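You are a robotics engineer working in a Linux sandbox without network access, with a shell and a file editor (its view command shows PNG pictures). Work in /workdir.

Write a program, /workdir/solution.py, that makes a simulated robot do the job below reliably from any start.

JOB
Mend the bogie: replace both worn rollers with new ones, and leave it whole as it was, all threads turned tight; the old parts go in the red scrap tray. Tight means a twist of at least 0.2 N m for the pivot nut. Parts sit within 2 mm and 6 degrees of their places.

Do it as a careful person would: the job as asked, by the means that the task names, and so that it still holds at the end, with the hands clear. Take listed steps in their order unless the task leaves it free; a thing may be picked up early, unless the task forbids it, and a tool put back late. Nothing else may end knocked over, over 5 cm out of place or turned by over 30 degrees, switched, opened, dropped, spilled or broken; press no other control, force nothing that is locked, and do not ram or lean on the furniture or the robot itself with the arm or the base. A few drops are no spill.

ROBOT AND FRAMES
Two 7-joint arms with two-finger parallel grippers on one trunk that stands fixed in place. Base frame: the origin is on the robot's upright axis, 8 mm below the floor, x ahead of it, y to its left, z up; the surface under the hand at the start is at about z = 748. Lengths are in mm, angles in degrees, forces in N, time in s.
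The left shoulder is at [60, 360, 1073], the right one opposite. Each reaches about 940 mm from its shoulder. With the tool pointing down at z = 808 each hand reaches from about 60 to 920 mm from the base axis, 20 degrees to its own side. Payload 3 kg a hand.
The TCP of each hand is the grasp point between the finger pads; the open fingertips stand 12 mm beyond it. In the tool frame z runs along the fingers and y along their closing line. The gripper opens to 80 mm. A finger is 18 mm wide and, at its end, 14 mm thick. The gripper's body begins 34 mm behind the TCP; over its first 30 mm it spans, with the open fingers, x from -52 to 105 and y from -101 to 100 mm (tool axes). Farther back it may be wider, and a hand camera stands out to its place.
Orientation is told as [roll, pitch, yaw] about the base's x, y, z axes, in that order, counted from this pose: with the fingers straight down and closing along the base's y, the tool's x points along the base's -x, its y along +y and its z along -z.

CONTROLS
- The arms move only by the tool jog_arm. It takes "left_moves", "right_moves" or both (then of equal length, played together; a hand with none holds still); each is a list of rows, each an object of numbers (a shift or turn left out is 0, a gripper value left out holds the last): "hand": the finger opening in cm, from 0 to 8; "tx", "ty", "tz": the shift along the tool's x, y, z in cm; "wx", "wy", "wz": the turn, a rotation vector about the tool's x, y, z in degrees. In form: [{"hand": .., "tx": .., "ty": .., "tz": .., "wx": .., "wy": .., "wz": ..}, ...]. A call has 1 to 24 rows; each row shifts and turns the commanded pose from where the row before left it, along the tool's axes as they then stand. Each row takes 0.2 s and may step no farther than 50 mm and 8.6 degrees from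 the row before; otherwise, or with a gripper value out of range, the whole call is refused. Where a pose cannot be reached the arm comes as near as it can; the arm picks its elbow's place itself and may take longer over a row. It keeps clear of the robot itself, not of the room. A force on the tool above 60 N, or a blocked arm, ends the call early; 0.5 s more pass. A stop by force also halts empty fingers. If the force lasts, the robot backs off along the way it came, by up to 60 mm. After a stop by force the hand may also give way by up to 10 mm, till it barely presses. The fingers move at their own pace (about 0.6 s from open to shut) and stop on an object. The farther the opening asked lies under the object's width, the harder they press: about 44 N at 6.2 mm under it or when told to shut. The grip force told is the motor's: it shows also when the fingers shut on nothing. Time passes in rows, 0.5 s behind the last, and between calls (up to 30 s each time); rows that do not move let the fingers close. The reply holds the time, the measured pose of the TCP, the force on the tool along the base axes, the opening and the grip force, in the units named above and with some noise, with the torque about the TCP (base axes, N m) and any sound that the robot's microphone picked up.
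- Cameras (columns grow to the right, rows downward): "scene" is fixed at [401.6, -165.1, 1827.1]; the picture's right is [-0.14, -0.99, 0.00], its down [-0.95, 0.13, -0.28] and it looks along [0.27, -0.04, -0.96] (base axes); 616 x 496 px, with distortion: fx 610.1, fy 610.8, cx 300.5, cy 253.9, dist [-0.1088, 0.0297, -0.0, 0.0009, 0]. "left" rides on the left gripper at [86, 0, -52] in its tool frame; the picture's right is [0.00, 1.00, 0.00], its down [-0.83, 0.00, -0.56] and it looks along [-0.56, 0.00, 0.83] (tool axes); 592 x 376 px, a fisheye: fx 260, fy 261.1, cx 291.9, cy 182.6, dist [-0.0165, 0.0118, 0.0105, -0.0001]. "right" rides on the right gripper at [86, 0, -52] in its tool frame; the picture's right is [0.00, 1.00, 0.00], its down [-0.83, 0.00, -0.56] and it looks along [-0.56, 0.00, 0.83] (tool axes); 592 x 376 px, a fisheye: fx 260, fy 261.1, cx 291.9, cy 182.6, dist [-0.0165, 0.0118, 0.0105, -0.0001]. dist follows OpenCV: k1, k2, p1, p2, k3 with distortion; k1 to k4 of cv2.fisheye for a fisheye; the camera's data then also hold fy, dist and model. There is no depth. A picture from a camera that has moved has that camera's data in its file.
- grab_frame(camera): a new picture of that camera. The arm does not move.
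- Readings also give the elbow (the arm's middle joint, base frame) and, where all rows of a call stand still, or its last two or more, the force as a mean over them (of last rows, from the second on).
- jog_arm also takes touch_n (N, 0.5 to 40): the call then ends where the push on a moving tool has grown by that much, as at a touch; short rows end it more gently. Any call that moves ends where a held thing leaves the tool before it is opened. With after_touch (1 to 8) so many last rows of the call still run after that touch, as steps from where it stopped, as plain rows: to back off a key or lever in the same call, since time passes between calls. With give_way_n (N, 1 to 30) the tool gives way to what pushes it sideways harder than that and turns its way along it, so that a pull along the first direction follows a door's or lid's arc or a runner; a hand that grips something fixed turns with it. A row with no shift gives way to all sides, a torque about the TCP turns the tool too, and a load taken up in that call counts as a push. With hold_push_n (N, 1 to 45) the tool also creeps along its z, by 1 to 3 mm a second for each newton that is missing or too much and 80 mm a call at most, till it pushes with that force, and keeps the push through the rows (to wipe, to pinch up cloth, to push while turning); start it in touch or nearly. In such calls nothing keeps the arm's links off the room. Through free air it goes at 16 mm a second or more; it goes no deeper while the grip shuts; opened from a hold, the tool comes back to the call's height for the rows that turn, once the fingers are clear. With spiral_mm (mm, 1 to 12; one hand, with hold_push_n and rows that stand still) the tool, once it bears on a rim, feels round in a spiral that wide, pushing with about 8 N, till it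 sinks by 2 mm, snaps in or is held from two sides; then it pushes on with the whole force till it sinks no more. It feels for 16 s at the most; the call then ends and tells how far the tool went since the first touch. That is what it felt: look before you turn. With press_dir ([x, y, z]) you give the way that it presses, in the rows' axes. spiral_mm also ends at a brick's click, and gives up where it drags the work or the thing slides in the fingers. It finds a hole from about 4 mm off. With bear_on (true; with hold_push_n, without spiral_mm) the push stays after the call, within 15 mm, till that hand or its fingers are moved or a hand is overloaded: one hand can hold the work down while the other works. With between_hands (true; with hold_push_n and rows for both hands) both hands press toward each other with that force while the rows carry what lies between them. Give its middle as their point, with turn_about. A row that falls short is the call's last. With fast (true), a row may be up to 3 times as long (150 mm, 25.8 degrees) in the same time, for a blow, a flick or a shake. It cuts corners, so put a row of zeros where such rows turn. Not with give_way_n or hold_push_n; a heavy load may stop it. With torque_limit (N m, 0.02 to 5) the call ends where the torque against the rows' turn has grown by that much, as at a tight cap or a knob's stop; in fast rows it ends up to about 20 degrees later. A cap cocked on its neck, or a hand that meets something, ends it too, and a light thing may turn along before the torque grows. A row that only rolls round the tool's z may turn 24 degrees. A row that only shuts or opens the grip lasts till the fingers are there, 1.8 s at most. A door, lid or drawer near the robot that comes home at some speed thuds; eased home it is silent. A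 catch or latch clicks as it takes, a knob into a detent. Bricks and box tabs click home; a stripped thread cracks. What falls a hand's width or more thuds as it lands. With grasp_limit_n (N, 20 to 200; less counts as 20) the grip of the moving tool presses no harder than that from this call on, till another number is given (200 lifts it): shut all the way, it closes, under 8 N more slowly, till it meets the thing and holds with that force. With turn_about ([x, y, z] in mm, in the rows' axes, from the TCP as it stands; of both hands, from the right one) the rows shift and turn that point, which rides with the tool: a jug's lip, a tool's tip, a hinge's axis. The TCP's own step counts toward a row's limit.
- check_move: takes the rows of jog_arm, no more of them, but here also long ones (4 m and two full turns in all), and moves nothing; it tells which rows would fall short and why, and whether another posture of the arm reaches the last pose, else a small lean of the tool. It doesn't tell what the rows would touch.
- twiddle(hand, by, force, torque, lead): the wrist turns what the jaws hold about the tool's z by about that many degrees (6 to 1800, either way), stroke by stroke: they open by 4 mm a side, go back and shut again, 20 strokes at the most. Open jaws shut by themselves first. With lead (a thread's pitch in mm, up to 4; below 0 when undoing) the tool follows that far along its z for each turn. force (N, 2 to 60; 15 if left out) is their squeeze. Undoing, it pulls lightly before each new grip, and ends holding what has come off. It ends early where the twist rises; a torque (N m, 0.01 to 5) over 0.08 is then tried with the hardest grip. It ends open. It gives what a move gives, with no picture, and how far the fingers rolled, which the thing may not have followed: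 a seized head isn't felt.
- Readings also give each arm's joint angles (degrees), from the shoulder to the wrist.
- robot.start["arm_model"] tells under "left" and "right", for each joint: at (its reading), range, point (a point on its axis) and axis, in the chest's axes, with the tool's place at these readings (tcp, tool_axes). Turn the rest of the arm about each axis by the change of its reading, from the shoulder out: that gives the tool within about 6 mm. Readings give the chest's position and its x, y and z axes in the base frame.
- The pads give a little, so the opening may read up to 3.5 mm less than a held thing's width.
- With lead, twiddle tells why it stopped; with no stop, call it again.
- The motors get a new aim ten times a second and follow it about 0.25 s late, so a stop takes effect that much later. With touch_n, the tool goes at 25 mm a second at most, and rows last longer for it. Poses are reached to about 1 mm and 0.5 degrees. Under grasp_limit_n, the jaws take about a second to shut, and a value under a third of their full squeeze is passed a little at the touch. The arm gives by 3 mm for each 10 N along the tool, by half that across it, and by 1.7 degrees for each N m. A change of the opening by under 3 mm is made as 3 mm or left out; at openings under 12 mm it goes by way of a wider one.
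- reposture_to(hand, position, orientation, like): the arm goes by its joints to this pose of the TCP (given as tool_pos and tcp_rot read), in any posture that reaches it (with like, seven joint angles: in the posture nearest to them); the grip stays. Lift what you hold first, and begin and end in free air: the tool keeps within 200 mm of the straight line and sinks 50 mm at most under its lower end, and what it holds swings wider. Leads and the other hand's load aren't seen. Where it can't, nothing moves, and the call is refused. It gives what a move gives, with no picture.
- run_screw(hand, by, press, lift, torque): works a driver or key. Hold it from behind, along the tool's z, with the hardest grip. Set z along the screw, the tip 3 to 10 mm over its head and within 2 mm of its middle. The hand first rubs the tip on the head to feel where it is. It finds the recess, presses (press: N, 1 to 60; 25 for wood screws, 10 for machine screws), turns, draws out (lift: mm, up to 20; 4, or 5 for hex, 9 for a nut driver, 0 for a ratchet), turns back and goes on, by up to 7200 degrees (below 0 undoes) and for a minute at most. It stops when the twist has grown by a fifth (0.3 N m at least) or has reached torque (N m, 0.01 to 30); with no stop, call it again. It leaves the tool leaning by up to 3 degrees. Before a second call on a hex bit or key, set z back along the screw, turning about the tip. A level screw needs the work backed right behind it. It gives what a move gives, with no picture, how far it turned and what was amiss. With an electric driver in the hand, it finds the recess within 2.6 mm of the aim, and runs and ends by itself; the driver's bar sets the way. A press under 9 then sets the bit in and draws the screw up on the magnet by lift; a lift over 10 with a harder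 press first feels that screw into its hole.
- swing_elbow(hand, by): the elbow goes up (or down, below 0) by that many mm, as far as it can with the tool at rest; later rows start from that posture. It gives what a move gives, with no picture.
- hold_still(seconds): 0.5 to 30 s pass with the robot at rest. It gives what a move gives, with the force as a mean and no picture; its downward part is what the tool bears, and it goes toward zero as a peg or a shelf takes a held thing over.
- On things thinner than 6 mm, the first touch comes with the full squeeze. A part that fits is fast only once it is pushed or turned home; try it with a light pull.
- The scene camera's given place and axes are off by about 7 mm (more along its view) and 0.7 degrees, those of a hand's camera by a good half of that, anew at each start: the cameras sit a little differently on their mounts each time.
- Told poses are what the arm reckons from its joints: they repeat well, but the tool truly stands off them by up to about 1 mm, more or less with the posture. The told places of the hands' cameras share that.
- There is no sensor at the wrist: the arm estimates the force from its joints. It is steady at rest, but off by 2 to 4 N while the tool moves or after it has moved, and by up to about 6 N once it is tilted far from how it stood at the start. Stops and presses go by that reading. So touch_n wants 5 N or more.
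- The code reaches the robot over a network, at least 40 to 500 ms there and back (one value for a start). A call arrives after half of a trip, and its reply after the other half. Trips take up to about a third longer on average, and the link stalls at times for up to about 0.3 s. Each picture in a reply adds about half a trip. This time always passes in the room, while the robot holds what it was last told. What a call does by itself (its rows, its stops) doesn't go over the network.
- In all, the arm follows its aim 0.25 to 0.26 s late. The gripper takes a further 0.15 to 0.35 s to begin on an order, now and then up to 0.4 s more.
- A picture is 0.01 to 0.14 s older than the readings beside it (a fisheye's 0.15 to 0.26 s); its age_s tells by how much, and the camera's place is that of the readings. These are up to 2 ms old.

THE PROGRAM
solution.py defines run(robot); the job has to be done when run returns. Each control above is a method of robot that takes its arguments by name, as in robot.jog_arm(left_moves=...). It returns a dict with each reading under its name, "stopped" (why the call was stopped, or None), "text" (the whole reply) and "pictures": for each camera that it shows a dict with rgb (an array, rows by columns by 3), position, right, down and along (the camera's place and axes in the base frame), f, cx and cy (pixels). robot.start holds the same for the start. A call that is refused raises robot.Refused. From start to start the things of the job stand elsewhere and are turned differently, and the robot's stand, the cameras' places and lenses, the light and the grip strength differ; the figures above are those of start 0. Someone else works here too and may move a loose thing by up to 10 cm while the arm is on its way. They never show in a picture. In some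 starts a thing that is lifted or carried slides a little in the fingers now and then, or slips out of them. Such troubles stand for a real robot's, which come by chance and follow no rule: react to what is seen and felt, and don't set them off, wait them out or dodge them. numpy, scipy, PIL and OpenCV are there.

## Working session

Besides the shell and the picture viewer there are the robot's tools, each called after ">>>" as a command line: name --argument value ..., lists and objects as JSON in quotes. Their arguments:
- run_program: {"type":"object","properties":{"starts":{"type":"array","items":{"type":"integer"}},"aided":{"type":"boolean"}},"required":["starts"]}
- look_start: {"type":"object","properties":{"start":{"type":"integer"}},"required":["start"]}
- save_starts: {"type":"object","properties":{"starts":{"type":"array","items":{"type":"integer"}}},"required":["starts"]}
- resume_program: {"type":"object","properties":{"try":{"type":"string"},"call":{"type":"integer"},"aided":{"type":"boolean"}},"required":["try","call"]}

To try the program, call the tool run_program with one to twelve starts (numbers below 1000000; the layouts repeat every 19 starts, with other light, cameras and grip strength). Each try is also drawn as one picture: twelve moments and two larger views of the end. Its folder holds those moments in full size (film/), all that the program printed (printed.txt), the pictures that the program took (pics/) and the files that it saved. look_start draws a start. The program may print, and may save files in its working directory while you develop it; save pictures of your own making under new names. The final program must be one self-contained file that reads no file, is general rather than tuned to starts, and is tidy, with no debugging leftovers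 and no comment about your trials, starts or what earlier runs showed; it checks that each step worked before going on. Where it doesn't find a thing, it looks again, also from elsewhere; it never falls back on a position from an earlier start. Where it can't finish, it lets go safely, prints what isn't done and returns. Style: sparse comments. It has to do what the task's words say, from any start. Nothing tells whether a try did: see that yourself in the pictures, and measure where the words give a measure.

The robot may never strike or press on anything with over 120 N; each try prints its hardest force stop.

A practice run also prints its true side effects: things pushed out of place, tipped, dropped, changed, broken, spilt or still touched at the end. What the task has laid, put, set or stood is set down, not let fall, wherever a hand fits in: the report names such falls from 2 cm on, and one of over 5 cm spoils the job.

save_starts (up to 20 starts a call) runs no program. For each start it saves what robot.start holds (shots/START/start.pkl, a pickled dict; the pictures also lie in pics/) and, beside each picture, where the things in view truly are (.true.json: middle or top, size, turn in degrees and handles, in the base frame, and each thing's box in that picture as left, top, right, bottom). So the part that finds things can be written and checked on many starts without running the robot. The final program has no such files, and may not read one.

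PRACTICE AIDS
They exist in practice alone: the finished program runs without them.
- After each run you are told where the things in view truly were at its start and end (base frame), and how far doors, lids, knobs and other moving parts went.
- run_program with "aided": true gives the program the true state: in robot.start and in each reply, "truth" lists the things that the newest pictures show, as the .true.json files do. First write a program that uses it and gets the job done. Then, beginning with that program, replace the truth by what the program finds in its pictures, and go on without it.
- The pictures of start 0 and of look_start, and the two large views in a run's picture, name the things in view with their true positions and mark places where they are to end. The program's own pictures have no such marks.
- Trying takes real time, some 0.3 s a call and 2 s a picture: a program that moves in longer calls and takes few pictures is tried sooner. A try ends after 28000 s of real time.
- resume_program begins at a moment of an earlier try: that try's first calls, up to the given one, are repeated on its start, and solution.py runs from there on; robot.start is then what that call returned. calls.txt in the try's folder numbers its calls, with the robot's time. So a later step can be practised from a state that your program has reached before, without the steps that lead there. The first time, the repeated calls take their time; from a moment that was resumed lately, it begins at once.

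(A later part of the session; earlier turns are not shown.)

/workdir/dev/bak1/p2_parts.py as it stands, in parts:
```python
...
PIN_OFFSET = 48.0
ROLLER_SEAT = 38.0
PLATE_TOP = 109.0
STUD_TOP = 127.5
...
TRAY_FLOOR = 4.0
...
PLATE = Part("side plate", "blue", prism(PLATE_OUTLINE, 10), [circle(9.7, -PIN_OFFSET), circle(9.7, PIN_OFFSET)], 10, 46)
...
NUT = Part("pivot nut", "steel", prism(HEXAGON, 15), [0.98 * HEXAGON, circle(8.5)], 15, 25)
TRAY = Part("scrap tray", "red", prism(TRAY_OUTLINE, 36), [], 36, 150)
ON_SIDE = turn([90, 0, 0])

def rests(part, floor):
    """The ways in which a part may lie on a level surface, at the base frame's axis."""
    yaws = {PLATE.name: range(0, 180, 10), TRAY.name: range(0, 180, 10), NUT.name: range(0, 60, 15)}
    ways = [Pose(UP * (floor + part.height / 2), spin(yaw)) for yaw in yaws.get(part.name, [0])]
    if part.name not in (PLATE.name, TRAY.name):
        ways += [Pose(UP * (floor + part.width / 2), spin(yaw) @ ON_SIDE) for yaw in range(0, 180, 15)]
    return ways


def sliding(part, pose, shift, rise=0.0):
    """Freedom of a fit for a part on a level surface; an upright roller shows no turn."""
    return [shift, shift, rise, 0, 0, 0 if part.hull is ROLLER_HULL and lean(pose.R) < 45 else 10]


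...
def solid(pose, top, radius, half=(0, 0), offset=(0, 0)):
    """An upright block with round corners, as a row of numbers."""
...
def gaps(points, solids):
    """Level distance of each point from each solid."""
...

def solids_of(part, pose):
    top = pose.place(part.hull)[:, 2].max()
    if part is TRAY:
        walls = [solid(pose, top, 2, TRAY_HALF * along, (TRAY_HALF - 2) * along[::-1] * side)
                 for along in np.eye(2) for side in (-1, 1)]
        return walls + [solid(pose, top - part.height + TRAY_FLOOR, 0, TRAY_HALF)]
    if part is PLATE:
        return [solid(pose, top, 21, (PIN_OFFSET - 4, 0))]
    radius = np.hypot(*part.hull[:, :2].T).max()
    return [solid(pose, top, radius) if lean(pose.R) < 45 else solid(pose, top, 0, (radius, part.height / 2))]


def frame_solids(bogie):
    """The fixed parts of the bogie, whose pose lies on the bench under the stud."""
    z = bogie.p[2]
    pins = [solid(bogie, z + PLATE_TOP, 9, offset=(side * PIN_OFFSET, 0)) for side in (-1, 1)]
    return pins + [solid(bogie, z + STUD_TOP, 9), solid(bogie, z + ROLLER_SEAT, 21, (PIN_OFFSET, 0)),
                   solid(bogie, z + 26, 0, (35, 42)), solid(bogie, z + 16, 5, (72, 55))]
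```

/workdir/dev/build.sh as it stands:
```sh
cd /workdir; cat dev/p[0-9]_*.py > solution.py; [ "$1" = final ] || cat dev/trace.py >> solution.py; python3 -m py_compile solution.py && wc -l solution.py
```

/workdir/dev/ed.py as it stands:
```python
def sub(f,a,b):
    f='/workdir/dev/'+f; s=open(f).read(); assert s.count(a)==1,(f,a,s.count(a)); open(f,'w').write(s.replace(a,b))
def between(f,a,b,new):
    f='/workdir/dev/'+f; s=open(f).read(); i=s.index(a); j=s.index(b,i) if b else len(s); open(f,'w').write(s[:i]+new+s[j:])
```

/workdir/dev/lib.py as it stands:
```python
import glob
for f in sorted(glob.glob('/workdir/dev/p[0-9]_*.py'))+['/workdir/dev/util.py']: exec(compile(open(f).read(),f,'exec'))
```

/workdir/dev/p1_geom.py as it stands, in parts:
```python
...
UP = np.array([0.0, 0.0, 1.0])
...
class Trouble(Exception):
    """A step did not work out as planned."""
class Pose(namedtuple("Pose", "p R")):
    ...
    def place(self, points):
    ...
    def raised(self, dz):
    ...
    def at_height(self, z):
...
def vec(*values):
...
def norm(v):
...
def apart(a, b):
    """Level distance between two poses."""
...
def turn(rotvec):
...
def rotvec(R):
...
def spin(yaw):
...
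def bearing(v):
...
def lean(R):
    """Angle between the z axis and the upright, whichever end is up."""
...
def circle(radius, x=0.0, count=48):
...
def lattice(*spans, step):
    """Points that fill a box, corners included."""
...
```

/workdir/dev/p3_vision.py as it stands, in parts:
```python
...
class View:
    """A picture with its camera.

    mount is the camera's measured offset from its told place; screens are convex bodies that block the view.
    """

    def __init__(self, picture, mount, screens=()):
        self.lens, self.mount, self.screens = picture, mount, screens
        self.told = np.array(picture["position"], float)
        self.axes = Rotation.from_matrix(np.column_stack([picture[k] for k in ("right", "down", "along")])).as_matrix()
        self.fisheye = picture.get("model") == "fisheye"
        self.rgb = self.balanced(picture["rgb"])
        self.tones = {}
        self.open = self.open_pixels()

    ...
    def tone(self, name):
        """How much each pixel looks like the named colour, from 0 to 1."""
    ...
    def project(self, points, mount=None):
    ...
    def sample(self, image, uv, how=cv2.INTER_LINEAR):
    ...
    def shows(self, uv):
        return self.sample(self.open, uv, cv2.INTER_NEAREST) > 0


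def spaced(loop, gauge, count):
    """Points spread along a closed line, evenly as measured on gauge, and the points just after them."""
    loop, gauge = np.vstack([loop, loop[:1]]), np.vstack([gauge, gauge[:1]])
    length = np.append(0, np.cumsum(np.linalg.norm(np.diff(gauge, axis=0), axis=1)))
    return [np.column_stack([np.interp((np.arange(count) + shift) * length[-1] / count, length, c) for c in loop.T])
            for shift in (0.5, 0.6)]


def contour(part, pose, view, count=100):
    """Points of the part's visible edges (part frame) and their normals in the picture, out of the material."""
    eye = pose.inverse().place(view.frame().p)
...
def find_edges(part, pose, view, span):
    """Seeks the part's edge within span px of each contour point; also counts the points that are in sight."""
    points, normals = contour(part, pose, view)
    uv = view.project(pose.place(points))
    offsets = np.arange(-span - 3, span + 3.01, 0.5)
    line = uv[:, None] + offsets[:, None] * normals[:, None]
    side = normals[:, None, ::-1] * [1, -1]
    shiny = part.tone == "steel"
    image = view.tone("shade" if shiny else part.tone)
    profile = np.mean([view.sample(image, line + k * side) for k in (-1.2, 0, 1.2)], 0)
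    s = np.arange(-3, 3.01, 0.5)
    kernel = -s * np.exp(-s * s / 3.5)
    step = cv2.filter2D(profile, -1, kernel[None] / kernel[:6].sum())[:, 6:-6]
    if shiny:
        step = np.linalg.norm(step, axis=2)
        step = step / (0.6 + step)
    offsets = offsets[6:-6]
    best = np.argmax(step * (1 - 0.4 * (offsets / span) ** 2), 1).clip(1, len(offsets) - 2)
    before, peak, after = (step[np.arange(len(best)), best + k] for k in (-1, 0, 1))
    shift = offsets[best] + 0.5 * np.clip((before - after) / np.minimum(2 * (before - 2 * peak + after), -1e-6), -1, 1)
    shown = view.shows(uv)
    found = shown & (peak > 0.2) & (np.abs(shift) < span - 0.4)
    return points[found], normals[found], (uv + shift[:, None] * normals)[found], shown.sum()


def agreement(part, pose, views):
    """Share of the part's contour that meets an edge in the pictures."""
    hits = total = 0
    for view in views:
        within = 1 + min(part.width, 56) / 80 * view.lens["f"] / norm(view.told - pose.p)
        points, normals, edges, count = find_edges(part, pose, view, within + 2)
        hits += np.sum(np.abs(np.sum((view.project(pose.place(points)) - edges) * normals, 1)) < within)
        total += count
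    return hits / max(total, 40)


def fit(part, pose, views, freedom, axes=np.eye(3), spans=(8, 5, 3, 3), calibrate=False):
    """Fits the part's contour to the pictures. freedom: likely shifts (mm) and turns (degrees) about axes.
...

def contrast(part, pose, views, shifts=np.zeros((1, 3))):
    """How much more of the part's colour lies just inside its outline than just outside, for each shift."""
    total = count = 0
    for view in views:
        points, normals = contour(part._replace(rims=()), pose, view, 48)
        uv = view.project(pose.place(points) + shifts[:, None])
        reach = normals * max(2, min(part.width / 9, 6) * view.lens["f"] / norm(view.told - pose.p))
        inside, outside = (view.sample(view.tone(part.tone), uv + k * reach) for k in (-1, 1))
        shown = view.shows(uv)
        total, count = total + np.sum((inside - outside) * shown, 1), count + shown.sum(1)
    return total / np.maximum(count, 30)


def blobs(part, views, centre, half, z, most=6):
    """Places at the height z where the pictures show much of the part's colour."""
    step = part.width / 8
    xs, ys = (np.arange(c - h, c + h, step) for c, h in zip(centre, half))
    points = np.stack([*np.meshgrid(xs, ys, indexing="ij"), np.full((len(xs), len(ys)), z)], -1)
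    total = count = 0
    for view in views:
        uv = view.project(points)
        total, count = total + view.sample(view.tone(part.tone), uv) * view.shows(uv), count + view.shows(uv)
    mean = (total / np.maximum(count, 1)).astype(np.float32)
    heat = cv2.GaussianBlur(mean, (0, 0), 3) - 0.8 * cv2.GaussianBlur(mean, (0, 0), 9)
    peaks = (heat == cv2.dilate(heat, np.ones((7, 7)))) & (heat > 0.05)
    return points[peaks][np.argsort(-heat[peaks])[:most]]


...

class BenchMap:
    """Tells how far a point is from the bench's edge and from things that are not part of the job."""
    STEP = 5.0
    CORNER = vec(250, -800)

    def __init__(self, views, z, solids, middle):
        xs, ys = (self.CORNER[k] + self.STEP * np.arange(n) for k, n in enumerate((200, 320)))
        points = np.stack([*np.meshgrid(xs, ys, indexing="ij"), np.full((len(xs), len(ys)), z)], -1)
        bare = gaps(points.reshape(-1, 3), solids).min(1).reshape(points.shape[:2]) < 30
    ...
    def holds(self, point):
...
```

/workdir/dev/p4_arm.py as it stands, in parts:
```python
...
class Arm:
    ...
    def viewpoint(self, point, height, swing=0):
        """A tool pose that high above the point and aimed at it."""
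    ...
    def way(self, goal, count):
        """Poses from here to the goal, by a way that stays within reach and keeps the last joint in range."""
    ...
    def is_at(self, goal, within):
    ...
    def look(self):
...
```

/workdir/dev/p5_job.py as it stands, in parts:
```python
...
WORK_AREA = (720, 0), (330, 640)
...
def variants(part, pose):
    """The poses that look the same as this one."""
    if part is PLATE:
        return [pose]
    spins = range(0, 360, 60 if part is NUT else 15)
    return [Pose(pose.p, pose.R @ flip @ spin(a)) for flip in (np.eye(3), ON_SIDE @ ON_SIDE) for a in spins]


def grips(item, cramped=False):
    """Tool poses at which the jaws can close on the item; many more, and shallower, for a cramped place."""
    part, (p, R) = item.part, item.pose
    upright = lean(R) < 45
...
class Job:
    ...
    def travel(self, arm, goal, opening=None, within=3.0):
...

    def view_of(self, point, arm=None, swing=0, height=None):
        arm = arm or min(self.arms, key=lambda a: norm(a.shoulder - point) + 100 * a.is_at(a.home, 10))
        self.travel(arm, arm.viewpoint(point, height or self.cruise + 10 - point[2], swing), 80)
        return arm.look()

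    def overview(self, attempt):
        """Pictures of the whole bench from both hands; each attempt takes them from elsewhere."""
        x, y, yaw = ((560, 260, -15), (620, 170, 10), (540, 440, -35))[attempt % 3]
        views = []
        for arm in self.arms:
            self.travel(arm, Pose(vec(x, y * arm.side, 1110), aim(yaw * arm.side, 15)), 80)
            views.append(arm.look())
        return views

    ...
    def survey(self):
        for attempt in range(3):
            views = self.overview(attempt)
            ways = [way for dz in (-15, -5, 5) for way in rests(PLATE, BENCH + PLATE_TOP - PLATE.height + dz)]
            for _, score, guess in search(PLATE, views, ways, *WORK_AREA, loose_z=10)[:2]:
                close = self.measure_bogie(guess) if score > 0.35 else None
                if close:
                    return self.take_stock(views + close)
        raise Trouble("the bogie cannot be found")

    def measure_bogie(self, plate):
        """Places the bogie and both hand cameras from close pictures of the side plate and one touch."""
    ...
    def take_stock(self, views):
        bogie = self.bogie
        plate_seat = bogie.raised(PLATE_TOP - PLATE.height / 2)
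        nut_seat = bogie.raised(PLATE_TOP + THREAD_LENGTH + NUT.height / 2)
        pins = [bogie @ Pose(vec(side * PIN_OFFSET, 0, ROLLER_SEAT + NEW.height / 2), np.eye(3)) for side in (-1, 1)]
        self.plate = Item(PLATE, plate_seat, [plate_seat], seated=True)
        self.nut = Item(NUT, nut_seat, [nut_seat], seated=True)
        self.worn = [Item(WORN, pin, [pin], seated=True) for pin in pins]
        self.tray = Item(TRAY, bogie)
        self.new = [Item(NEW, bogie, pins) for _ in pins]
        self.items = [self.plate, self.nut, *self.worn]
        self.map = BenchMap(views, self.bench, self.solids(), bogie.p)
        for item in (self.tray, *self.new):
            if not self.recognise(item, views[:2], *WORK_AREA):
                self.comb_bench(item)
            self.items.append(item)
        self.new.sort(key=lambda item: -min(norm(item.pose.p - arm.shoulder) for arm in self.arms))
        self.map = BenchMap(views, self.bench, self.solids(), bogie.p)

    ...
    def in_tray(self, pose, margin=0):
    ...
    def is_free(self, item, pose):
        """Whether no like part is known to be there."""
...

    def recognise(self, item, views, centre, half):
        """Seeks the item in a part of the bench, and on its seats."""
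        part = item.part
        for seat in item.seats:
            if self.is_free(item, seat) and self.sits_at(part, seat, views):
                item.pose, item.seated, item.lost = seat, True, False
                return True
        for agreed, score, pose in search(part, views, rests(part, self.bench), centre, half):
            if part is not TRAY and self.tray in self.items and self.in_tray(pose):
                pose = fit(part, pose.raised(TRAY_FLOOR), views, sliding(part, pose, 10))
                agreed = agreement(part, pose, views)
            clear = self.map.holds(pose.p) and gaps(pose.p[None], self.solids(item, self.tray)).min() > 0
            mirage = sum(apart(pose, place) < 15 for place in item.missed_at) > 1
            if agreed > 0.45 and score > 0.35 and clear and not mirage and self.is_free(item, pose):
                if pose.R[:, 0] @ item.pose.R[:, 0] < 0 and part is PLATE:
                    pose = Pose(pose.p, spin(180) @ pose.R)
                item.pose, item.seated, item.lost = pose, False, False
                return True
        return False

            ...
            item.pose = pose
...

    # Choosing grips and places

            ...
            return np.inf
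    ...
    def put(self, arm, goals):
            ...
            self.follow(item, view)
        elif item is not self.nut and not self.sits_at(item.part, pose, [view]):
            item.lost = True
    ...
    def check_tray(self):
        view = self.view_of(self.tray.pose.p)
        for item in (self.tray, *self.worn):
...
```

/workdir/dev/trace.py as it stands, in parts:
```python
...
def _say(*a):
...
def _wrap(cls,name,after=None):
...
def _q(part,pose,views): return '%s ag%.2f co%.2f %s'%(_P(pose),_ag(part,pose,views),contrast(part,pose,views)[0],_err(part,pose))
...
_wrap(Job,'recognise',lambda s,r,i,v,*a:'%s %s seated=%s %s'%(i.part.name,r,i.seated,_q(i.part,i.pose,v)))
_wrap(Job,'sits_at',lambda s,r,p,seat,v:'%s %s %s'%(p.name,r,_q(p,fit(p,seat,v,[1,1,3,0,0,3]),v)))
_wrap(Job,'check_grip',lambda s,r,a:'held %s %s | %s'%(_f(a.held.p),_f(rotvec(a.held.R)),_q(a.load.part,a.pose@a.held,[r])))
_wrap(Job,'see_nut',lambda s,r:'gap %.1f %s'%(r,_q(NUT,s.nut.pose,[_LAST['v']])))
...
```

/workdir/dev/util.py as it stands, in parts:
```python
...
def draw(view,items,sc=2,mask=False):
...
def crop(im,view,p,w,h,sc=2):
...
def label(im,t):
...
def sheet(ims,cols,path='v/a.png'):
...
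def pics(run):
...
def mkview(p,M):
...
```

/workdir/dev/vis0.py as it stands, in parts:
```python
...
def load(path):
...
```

View /workdir/v/a.png

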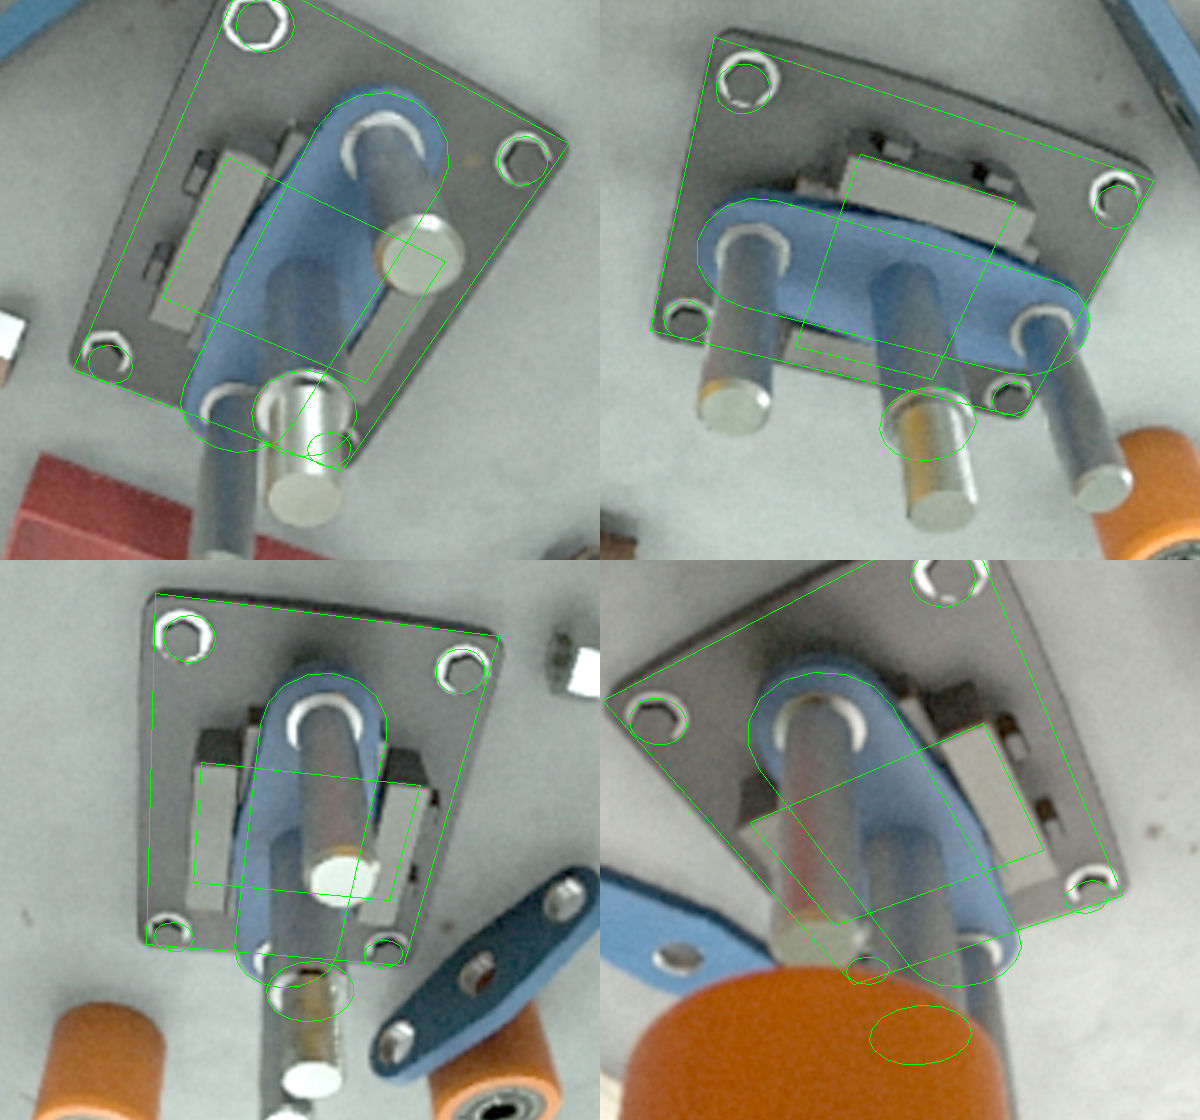

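```bash
cd /workdir; cat > /tmp/e5.py <<'EOF'
import sys; sys.path.insert(0,'/workdir/dev')
from ed import *
between('p2_parts.py','def rests(part, floor):','def sliding(','''def resting(part, R, floor):
    return Pose(UP * (floor - np.min(part.hull @ R[2])), R)


def rests(part, floor):
    """The ways in which a part may lie on a level surface, at the base frame's axis."""
    yaws = {PLATE.name: range(0, 180, 10), TRAY.name: range(0, 180, 10), NUT.name: range(0, 60, 15)}
    ways = [spin(yaw) for yaw in yaws.get(part.name, [0])]
    if part.name not in (PLATE.name, TRAY.name):
        ways += [spin(yaw) @ ON_SIDE for yaw in range(0, 180, 15)]
    return [resting(part, R, floor) for R in ways]


def leans(part, floor):
    """The ways in which a fallen part may lean against something."""
    tips = [(30, 0, 0), (60, 0, 0)] + [(90, 0, 0), (0, 25, 0), (0, 50, 0)] * (part is PLATE)
    return [resting(part, spin(yaw) @ turn(tip), floor) for tip in tips for yaw in range(0, 360, 24)]


''')
sub('p2_parts.py','''def solids_of(part, pose):''','''def inside(points, solids, margin=0):
    return np.any((gaps(points, solids) < margin) & (points[:, 2:] < np.array(solids)[:, -1] - 1), 1)


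def solids_of(part, pose):''')
between('p2_parts.py','''    if part is PLATE:
        return [solid(pose, top, 21''','def frame_solids','''    if part is PLATE:
        radius = 5 + 16 * np.hypot(*pose.R[:2, 1])
        return [solid(pose, top, radius, (max(0, 65 * np.hypot(*pose.R[:2, 0]) - radius), 0))]
    if lean(pose.R) < 30:
        return [solid(pose, top, size_of(part))]
    return [solid(Pose(pose.p, spin(bearing(pose.R[:, 2]))), top, 0, (part.height / 2, size_of(part)))]


''')
between('p2_parts.py','    return pins + [solid(bogie, z + STUD_TOP',None,'''    bolts = [solid(bogie, z + 13, 8, offset=corner) for corner in product((-63, 63), (-44, 44))]
    stud = [solid(bogie, z + STUD_TOP, 9), solid(bogie, z + PLATE_TOP - PLATE.height, 11)]
    beam, block = solid(bogie, z + ROLLER_SEAT - 1, 20, (PIN_OFFSET - 2, 0)), solid(bogie, z + 26, 0, (35, 40))
    return [*pins, *bolts, *stud, beam, block, solid(bogie, z + 7, 0, (75, 57))]


''')
sub('p2_parts.py','''def resting(part, R, floor):''','''def size_of(part):
    return np.hypot(*part.hull[:, :2].T).max()


def resting(part, R, floor):''')
# vision
sub('p3_vision.py','''    mount is the camera's measured offset from its told place; screens are convex bodies that block the view.
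''','''    mount is the camera's measured offset from its told place. screens are convex bodies close to it that block
    the view; solids stand on the bench and hide what is behind them.
''')
sub('p3_vision.py','''        self.tones = {}
''','''        self.tones, self.solids = {}, []
''')
sub('p3_vision.py','''cv2.INTER_NEAREST) > 0

''','''cv2.INTER_NEAREST) > 0

    def unhidden(self, points):
        flat = points.reshape(-1, 3)
        clear = np.ones(len(flat), bool)
        if self.solids:
            rays = self.told - flat
            steps = flat + np.arange(6, 200, 9)[:, None, None] * rays / np.linalg.norm(rays, axis=1, keepdims=True)
            low = steps[..., 2] < max(s[-1] for s in self.solids)
            clear[np.nonzero(low)[1][inside(steps[low], self.solids, 2.5)]] = False
        return clear.reshape(points.shape[:-1])

''')
sub('p3_vision.py','''    shown = view.shows(uv)
    found =''','''    shown = view.shows(uv) & view.unhidden(pose.place(points))
    found =''')
sub('p3_vision.py','''def agreement(part, pose, views):
    """Share of the part's contour that meets an edge in the pictures."""''','''def agreement(part, pose, views, least=40):
    """Share of the part's contour that meets an edge in the pictures; at least so many points are counted."""''')
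sub('p3_vision.py','return hits / max(total, 40)','return hits / max(total, least)')
sub('p3_vision.py','''        shown = view.shows(uv)
        total, count = total + np.sum((inside - outside)''','''        shown = view.shows(uv) & view.unhidden(pose.place(points))
        total, count = total + np.sum((within - without)''')
sub('p3_vision.py','inside, outside = (view.sample','within, without = (view.sample')
between('p3_vision.py','def blobs(','class BenchMap','''def blobs(part, views, area, z):
    """Places at the height z where the pictures show much of the part's colour, the plainest first."""
    xs, ys = (np.arange(centre - half, centre + half, part.width / 8) for centre, half in zip(*area))
    points = np.stack([*np.meshgrid(xs, ys, indexing="ij"), np.full((len(xs), len(ys)), z)], -1)
    total = count = 0
    for view in views:
        uv = view.project(points)
        shown = view.shows(uv) & view.unhidden(points)
        total, count = total + view.sample(view.tone(part.tone), uv) * shown, count + shown
    mean = (total / np.maximum(count, 1)).astype(np.float32)
    heat = cv2.GaussianBlur(mean, (0, 0), 3) - 0.8 * cv2.GaussianBlur(mean, (0, 0), 9)
    peaks = (heat == cv2.dilate(heat, np.ones((7, 7)))) & (heat > 0.05)
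    return points[peaks][np.argsort(-heat[peaks])]


Match = namedtuple("Match", "merit agreement contrast pose")


def search(part, views, ways, area, possible=np.any, loose_z=0.0):
    """Matches of the part lying in one of the given ways, the best first; three views also show it lying askew."""
    size = size_of(part)
    shifts = lattice((-size / 2, size / 2), (-size / 2, size / 2), (0, 0), step=size / 12)
    seeds = blobs(part, views, area, np.median([way.p[2] for way in ways]))
    found = []
    for seed in [seed for seed in seeds if possible(seed)][:6]:
        guesses = [Pose(vec(seed[0], seed[1], way.p[2]), way.R) for way in ways]
        scores = np.array([contrast(part, guess, views, shifts) for guess in guesses])
        options = []
        for k in [k for k in np.argsort(-scores.max(1))[:3] if scores[k].max() > 0.15]:
            pose = Pose(guesses[k].p + shifts[scores[k].argmax()], guesses[k].R)
            for freedom, weight in [(sliding(part, pose, 10, loose_z), 1)] + [([10] * 6, 0.8)] * (len(views) > 2):
                pose = fit(part, pose, views, freedom, spans=(8, 8, 5, 3, 3))
                agreed, score = agreement(part, pose, views, 30 + 35 * len(views)), contrast(part, pose, views)[0]
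                options.append(Match(weight * agreed * score, agreed, score, pose))
        found += sorted(options, key=lambda match: -match.merit)[:1]
    return sorted(found, key=lambda match: -match.merit)


''')
# job
sub('p5_job.py','''            for _, score, guess in search(PLATE, views, ways, *WORK_AREA, loose_z=10)[:2]:
                close = self.measure_bogie(guess) if score > 0.35 else None''','''            for match in search(PLATE, views, ways, WORK_AREA, loose_z=10)[:2]:
                close = self.measure_bogie(match.pose) if match.contrast > 0.35 else None''')
sub('p5_job.py','self.recognise(item, views[:2], *WORK_AREA)','self.recognise(item, views[:2], WORK_AREA)')
between('p5_job.py','    def recognise(self','    # Choosing grips','''    def recognise(self, item, views, area):
        """Seeks the item on its seats and in an area of the bench; in three views, however it may have fallen."""
        part, solids = item.part, self.solids(item)
        for view in views:
            view.solids = solids
        for seat in item.seats:
            if self.is_free(item, seat) and sits_at(part, seat, views):
                item.pose, item.seated, item.lost = seat, True, False
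                return True

        def possible(point):
            mirage = sum(norm((point - place.p)[:2]) < 15 for place in item.missed_at) > 1
            return self.map.holds(point) and not inside(point[None], solids)[0] and not mirage

        matches = search(part, views, rests(part, self.bench), area, possible)
        if len(views) > 2 and part is not TRAY:
            matches += search(part, views, leans(part, self.bench), area, possible)
            for level in (20, PLATE_TOP):
                matches += search(part, views, rests(part, self.bench + level), (self.bogie.p[:2], (90, 90)))
        for _, agreed, score, pose in sorted(matches, key=lambda match: -match.merit):
            if len(views) < 3 and part is not TRAY and self.in_tray(pose):
                pose = fit(part, pose.raised(TRAY_FLOOR), views, sliding(part, pose, 10))
                agreed = agreement(part, pose, views)
            outline = pose.place(part.hull)
            clear = inside(outline, solids, -3).mean() < 0.2 and outline[:, 2].min() > self.bench - 6
            if agreed > 0.45 and score > 0.3 and clear and self.is_free(item, pose):
                item.pose, item.seated, item.lost = pose, False, False
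                return True
        return False

    def comb_bench(self, item):
        for attempt in range(3):
            if self.recognise(item, self.overview(attempt), WORK_AREA):
                return
        item.missed_at.clear()
        raise Trouble(f"the {item.part.name} cannot be found")

    def find(self, item):
        """Looks for an item from three sides where it was last known, and then wherever an overview shows it."""
        for _ in range(6):
            spot, item.lost = item.pose.at_height(self.bench), True
            arm = self.nearest_arm(spot.p)
            views = [self.view_of(spot.p, arm, swing * arm.side) for swing in (-80, 0, 80)]
            if not self.recognise(item, views, (spot.p[:2], (250, 250))):
                item.missed_at.append(spot)
                self.comb_bench(item)
            elif apart(spot, item.pose) < 80:
                return

    def follow(self, item, view):
        """Updates the item's pose from a picture; tells whether it still lies about where it was."""
        before, view.solids = item.pose, self.solids(item)
        pose = fit(item.part, before, [view], sliding(item.part, before, 6), spans=(12, 8, 5, 3, 3))
        if agreement(item.part, pose, [view]) < (0.55 if item.part is NUT else 0.4):
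            item.lost = True
            raise Trouble(f"the {item.part.name} is no longer where it was")
        item.pose = pose
        return apart(before, pose) < 10 and norm(rotvec(before.R.T @ pose.R)) < 10

''')
between('p5_job.py','    def view_of(self','    def overview(','''    def nearest_arm(self, point):
        return min(self.arms, key=lambda arm: norm(arm.shoulder - point) + 100 * arm.is_at(arm.home, 10))

    def view_of(self, point, arm, swing=0, height=None):
        self.travel(arm, arm.viewpoint(point, height or self.cruise + 10 - point[2], swing), 80)
        return arm.look()

''')
sub('p5_job.py','self.view_of(self.tray.pose.p)','self.view_of(self.tray.pose.p, self.nearest_arm(self.tray.pose.p))')
sub('p5_job.py','not self.sits_at(item.part, pose, [view])','not sits_at(item.part, pose, [view])')
sub('p3_vision.py','''def contrast(part''','''def sits_at(part, seat, views):
    pose = fit(part, seat, views, sliding(part, seat, 1, 3))
    return norm(pose.p - seat.p) < 3.5 and agreement(part, pose, views) > 0.5


def contrast(part''')
sub('trace.py',"""_wrap(Job,'sits_at',lambda s,r,p,seat,v:'%s %s %s'%(p.name,r,_q(p,fit(p,seat,v,[1,1,3,0,0,3]),v)))
""","""_sa=sits_at
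def sits_at(p,seat,v):
    r=_sa(p,seat,v); _say('-- sits_at %s %s %s'%(p.name,r,_q(p,fit(p,seat,v,[1,1,3,0,0,3]),v))); return r
""")
EOF
python3 /tmp/e5.py; sh dev/build.sh
cat > dev/find_test.py <<'EOF'
import sys; sys.path.insert(0,'dev')
from lib import *
import lib,re
class R: pass
def job_of(run):
    ps=pics(run); st=pickle.load(open(run+'/state.pkl','rb')); M=st['mounts']; M['scene']=np.zeros(6)
    r=R(); r.start=pickle.load(open('shots/0/start.pkl','rb')); j=Job(r); j.bogie=Pose(*st['bogie']); j.bench=j.bogie.p[2]
    j.main=min(j.arms,key=lambda a:norm(a.shoulder-j.bogie.p))
    V=[mkview(p,M) for p in ps[:9]]; j.take_stock(V[:2]+V[4:9]+V[2:4]); return j,ps,M
if __name__=='__main__':
  out=[]
  for run in sorted(glob.glob('runs/017_*'))[int(sys.argv[1])::2]:
    j,ps,M=job_of(run)
    for n in sorted(int(re.findall(r'items(\d+)',f)[0]) for f in glob.glob(run+'/items*.pkl')):
        L=pickle.load(open(run+'/items%d.pkl'%n,'rb'))
        for i,(nm,pose,lost,seated,me) in zip(j.items,L):
            i.pose=Pose(*pose); i.lost=lost; i.seated=seated
            if me: item=i
        if len(sys.argv)>2 and sys.argv[2] not in item.part.name: continue
        V=[mkview(p,M) for p in ps[n-4:n-1]]; spot=item.pose; t0=time.time()
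        ok=j.recognise(item,V,(spot.p[:2],(250,250))); dt=time.time()-t0
        c=[t for p in ps[n-1:n-5:-1] for t in p[2] if t['name']==item.part.name and all(o is item or o.lost or o.part is not item.part or norm(o.pose.p-t['centre'])>12 for o in j.items)]
        t=c[0] if c else None
        s='%s #%d %s d%s'%(run[14:],n,item.part.name[:4],t and '%.0f'%norm((spot.p-t['centre'])[:2]))
        if ok: s+=' %s err %s lean %.0f/%s z%.0f ag%.2f co%.2f'%('SEAT' if item.seated else '',t and (item.pose.p-t['centre']).round(0).astype(int),lean(item.pose.R),t and min(t['tilt'],180-t['tilt']),item.pose.p[2]-j.bench,agreement(item.part,item.pose,V,135),contrast(item.part,item.pose,V)[0])
        else: s+=' NONE'
        print(s,'%.0fs'%dt,flush=True)
        if ok: out.append((run,n,[(tuple(i.pose),i.lost,i.seated,i is item) for i in j.items]))
  if len(sys.argv)<3: pickle.dump(out,open('dev/found%s.pkl'%sys.argv[1],'wb'))
EOF
export OMP_NUM_THREADS=1; (python3 dev/find_test.py 0 > /tmp/f0.txt 2>&1 &  python3 dev/find_test.py 1 > /tmp/f1.txt 2>&1; wait); cat /tmp/f0.txt /tmp/f1.txt | sort -k3,3
```

```text
1344 solution.py
0 #36 new  d149 NONE 1s
0 #46 new  d313 NONE 1s
1 #35 new  d195 NONE 1s
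1 #42 new  d1 SEAT err [1 0 1] lean 0/0 z68 ag0.87 co0.77 0s
12 #34 new  d197  err [1 2 0] lean 90/90 z28 ag1.00 co0.79 1s
12 #41 new  d707 NONE 2s
16 #36 new  d290  err [-3 -5  1] lean 90/90 z29 ag0.72 co0.81 3s
16 #43 new  d0 SEAT err [0 0 0] lean 0/0 z68 ag0.81 co0.77 0s
2 #35 new  d28  err [0 1 0] lean 0/0 z30 ag0.96 co0.67 2s
2 #42 new  d262  err [-1  3  0] lean 0/0 z30 ag0.96 co0.75 2s
3 #35 new  d252 NONE 3s
3 #43 new  d0 SEAT err [ 0 -1  0] lean 0/0 z68 ag0.89 co0.81 0s
5 #34 new  d554 NONE 2s
5 #43 new  d210  err [2 2 5] lean 84/90 z34 ag0.80 co0.86 2s
6 #35 new  d1 SEAT err [-1  0  0] lean 0/0 z68 ag0.93 co0.68 0s
6 #42 new  d208  err [ 0 -2  0] lean 0/0 z30 ag0.76 co0.87 2s
8 #34 new  d0 SEAT err [0 0 0] lean 0/0 z68 ag0.78 co0.76 0s
8 #41 new  d244  err [0 3 0] lean 90/90 z29 ag0.94 co0.79 3s
9 #34 new  d2 SEAT err [-2  1 -1] lean 0/0 z68 ag0.70 co0.74 0s
9 #41 new  d180  err [-1  0 -1] lean 90/90 z29 ag0.98 co0.77 1s
0 #16 pivo d68  err [ 0  0 -1] lean 90/90 z12 ag0.82 co0.50 9s
1 #16 pivo d217  err [266  19  -4] lean 0/90 z7 ag0.66 co0.62 9s
12 #15 pivo d266  err [ 5 -5  5] lean 90/0 z12 ag0.72 co0.70 10s
14 #15 pivo dNone  err None lean 0/None z8 ag0.87 co0.64 9s
16 #16 pivo d1065  err [  365 -1041   740] lean 0/0 z7 ag0.49 co0.41 9s
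2 #16 pivo d1427  err [1281 -723  740] lean 30/90 z13 ag0.67 co0.57 10s
3 #16 pivo d147  err [-1  0 -2] lean 23/0 z6 ag0.77 co0.49 10s
5 #15 pivo d190  err [1 0 0] lean 0/0 z7 ag0.63 co0.38 10s
6 #16 pivo dNone  err None lean 0/None z7 ag0.77 co0.45 9s
7 #16 pivo d1158  err [1038 -677  740] lean 30/90 z13 ag0.70 co0.48 9s
8 #15 pivo d461  err [ 203 -375  765] lean 90/0 z32 ag0.61 co0.36 9s
9 #15 pivo d241  err [-2  2 -2] lean 90/90 z12 ag0.80 co0.53 8s
0 #20 side d43  err [ 0  1 -1] lean 90/90 z22 ag0.89 co0.77 3s
1 #20 side d7  err [ 2 -1  1] lean 0/0 z5 ag0.99 co0.79 2s
12 #19 side d40  err [1 0 1] lean 0/0 z5 ag0.98 co0.84 2s
14 #19 side dNone  err None lean 0/None z5 ag0.99 co0.73 2s
16 #20 side d197  err [-1 -1  0] lean 0/0 z5 ag0.93 co0.87 1s
2 #20 side d69  err [0 0 0] lean 0/0 z5 ag0.91 co0.82 2s
3 #20 side d99  err [ 1 -2  0] lean 16/14 z10 ag0.98 co0.87 2s
5 #19 side d25  err [1 1 0] lean 19/16 z12 ag0.99 co0.92 3s
6 #20 side d19  err [ 0 -1  1] lean 0/0 z5 ag0.92 co0.82 2s
7 #20 side dNone  err None lean 0/None z5 ag0.99 co0.84 2s
8 #19 side d130  err [0 0 0] lean 0/0 z5 ag0.83 co0.84 2s
9 #19 side d73  err [-1  1 -1] lean 0/0 z5 ag1.00 co0.77 2s
0 #24 worn d167  err [0 0 0] lean 90/90 z29 ag0.88 co0.84 2s
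0 #28 worn d311 NONE 2s
1 #24 worn d48  err [ 0 -1  4] lean 88/90 z35 ag0.91 co0.88 1s
1 #28 worn d994 NONE 1s
12 #23 worn d14  err [0 0 0] lean 2/0 z33 ag0.82 co0.69 2s
12 #27 worn d207  err [ 5 -5 -3] lean 90/90 z29 ag0.77 co0.81 1s
16 #24 worn d107  err [-1  0  1] lean 90/90 z33 ag0.97 co0.75 1s
16 #28 worn d4  err [0 0 0] lean 1/0 z34 ag0.91 co0.66 1s
2 #24 worn d6  err [0 0 1] lean 1/0 z35 ag0.94 co0.72 1s
2 #28 worn d94  err [0 0 0] lean 90/90 z29 ag0.79 co0.90 1s
3 #24 worn d19  err [-1  1  0] lean 1/0 z34 ag0.91 co0.52 2s
3 #28 worn d259  err [-1  3  0] lean 0/0 z30 ag0.60 co0.74 2s
5 #23 worn d99  err [0 1 1] lean 90/90 z29 ag0.87 co0.55 2s
5 #27 worn d48  err [0 1 1] lean 90/90 z29 ag0.70 co0.57 2s
6 #24 worn d175  err [ 0 -6 -3] lean 0/0 z30 ag0.69 co0.61 1s
6 #28 worn d102  err [ 2 -3 -3] lean 90/90 z29 ag0.61 co0.70 1s
8 #23 worn d34  err [0 1 1] lean 78/79 z34 ag0.90 co0.72 2s
8 #27 worn d108  err [0 1 0] lean 0/0 z30 ag0.74 co0.71 2s
9 #23 worn d38  err [ 0  1 -1] lean 90/90 z33 ag0.96 co0.86 2s
9 #27 worn d125  err [-1  0 -1] lean 0/0 z30 ag0.84 co0.62 2s
```

```bash
cd /workdir; cat > dev/t.py <<'EOF'
import sys; sys.path.insert(0,'dev')
from lib import *
F=pickle.load(open('dev/found0.pkl','rb'))+pickle.load(open('dev/found1.pkl','rb')); ims=[]
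for run,n,L in F:
    if not L[1][3]: continue
    ps=pics(run); M=pickle.load(open(run+'/state.pkl','rb'))['mounts']; pose=Pose(*L[1][0])
    for p in ps[n-4:n-1]:
        v=mkview(p,M); im=draw(v,[],3); P,_=contour(NUT,pose,v,24)
        for u in (v.project(pose.place(P[:24]))+.5)*3-.5: cv2.circle(im,tuple(int(round(x)) for x in u),1,(0,255,0),-1)
        ims.append(label(crop(im,v,pose.p,200,170,3),run[14:]))
sheet(ims,6)
EOF
python3 dev/t.py
```

```text
(no output)
```

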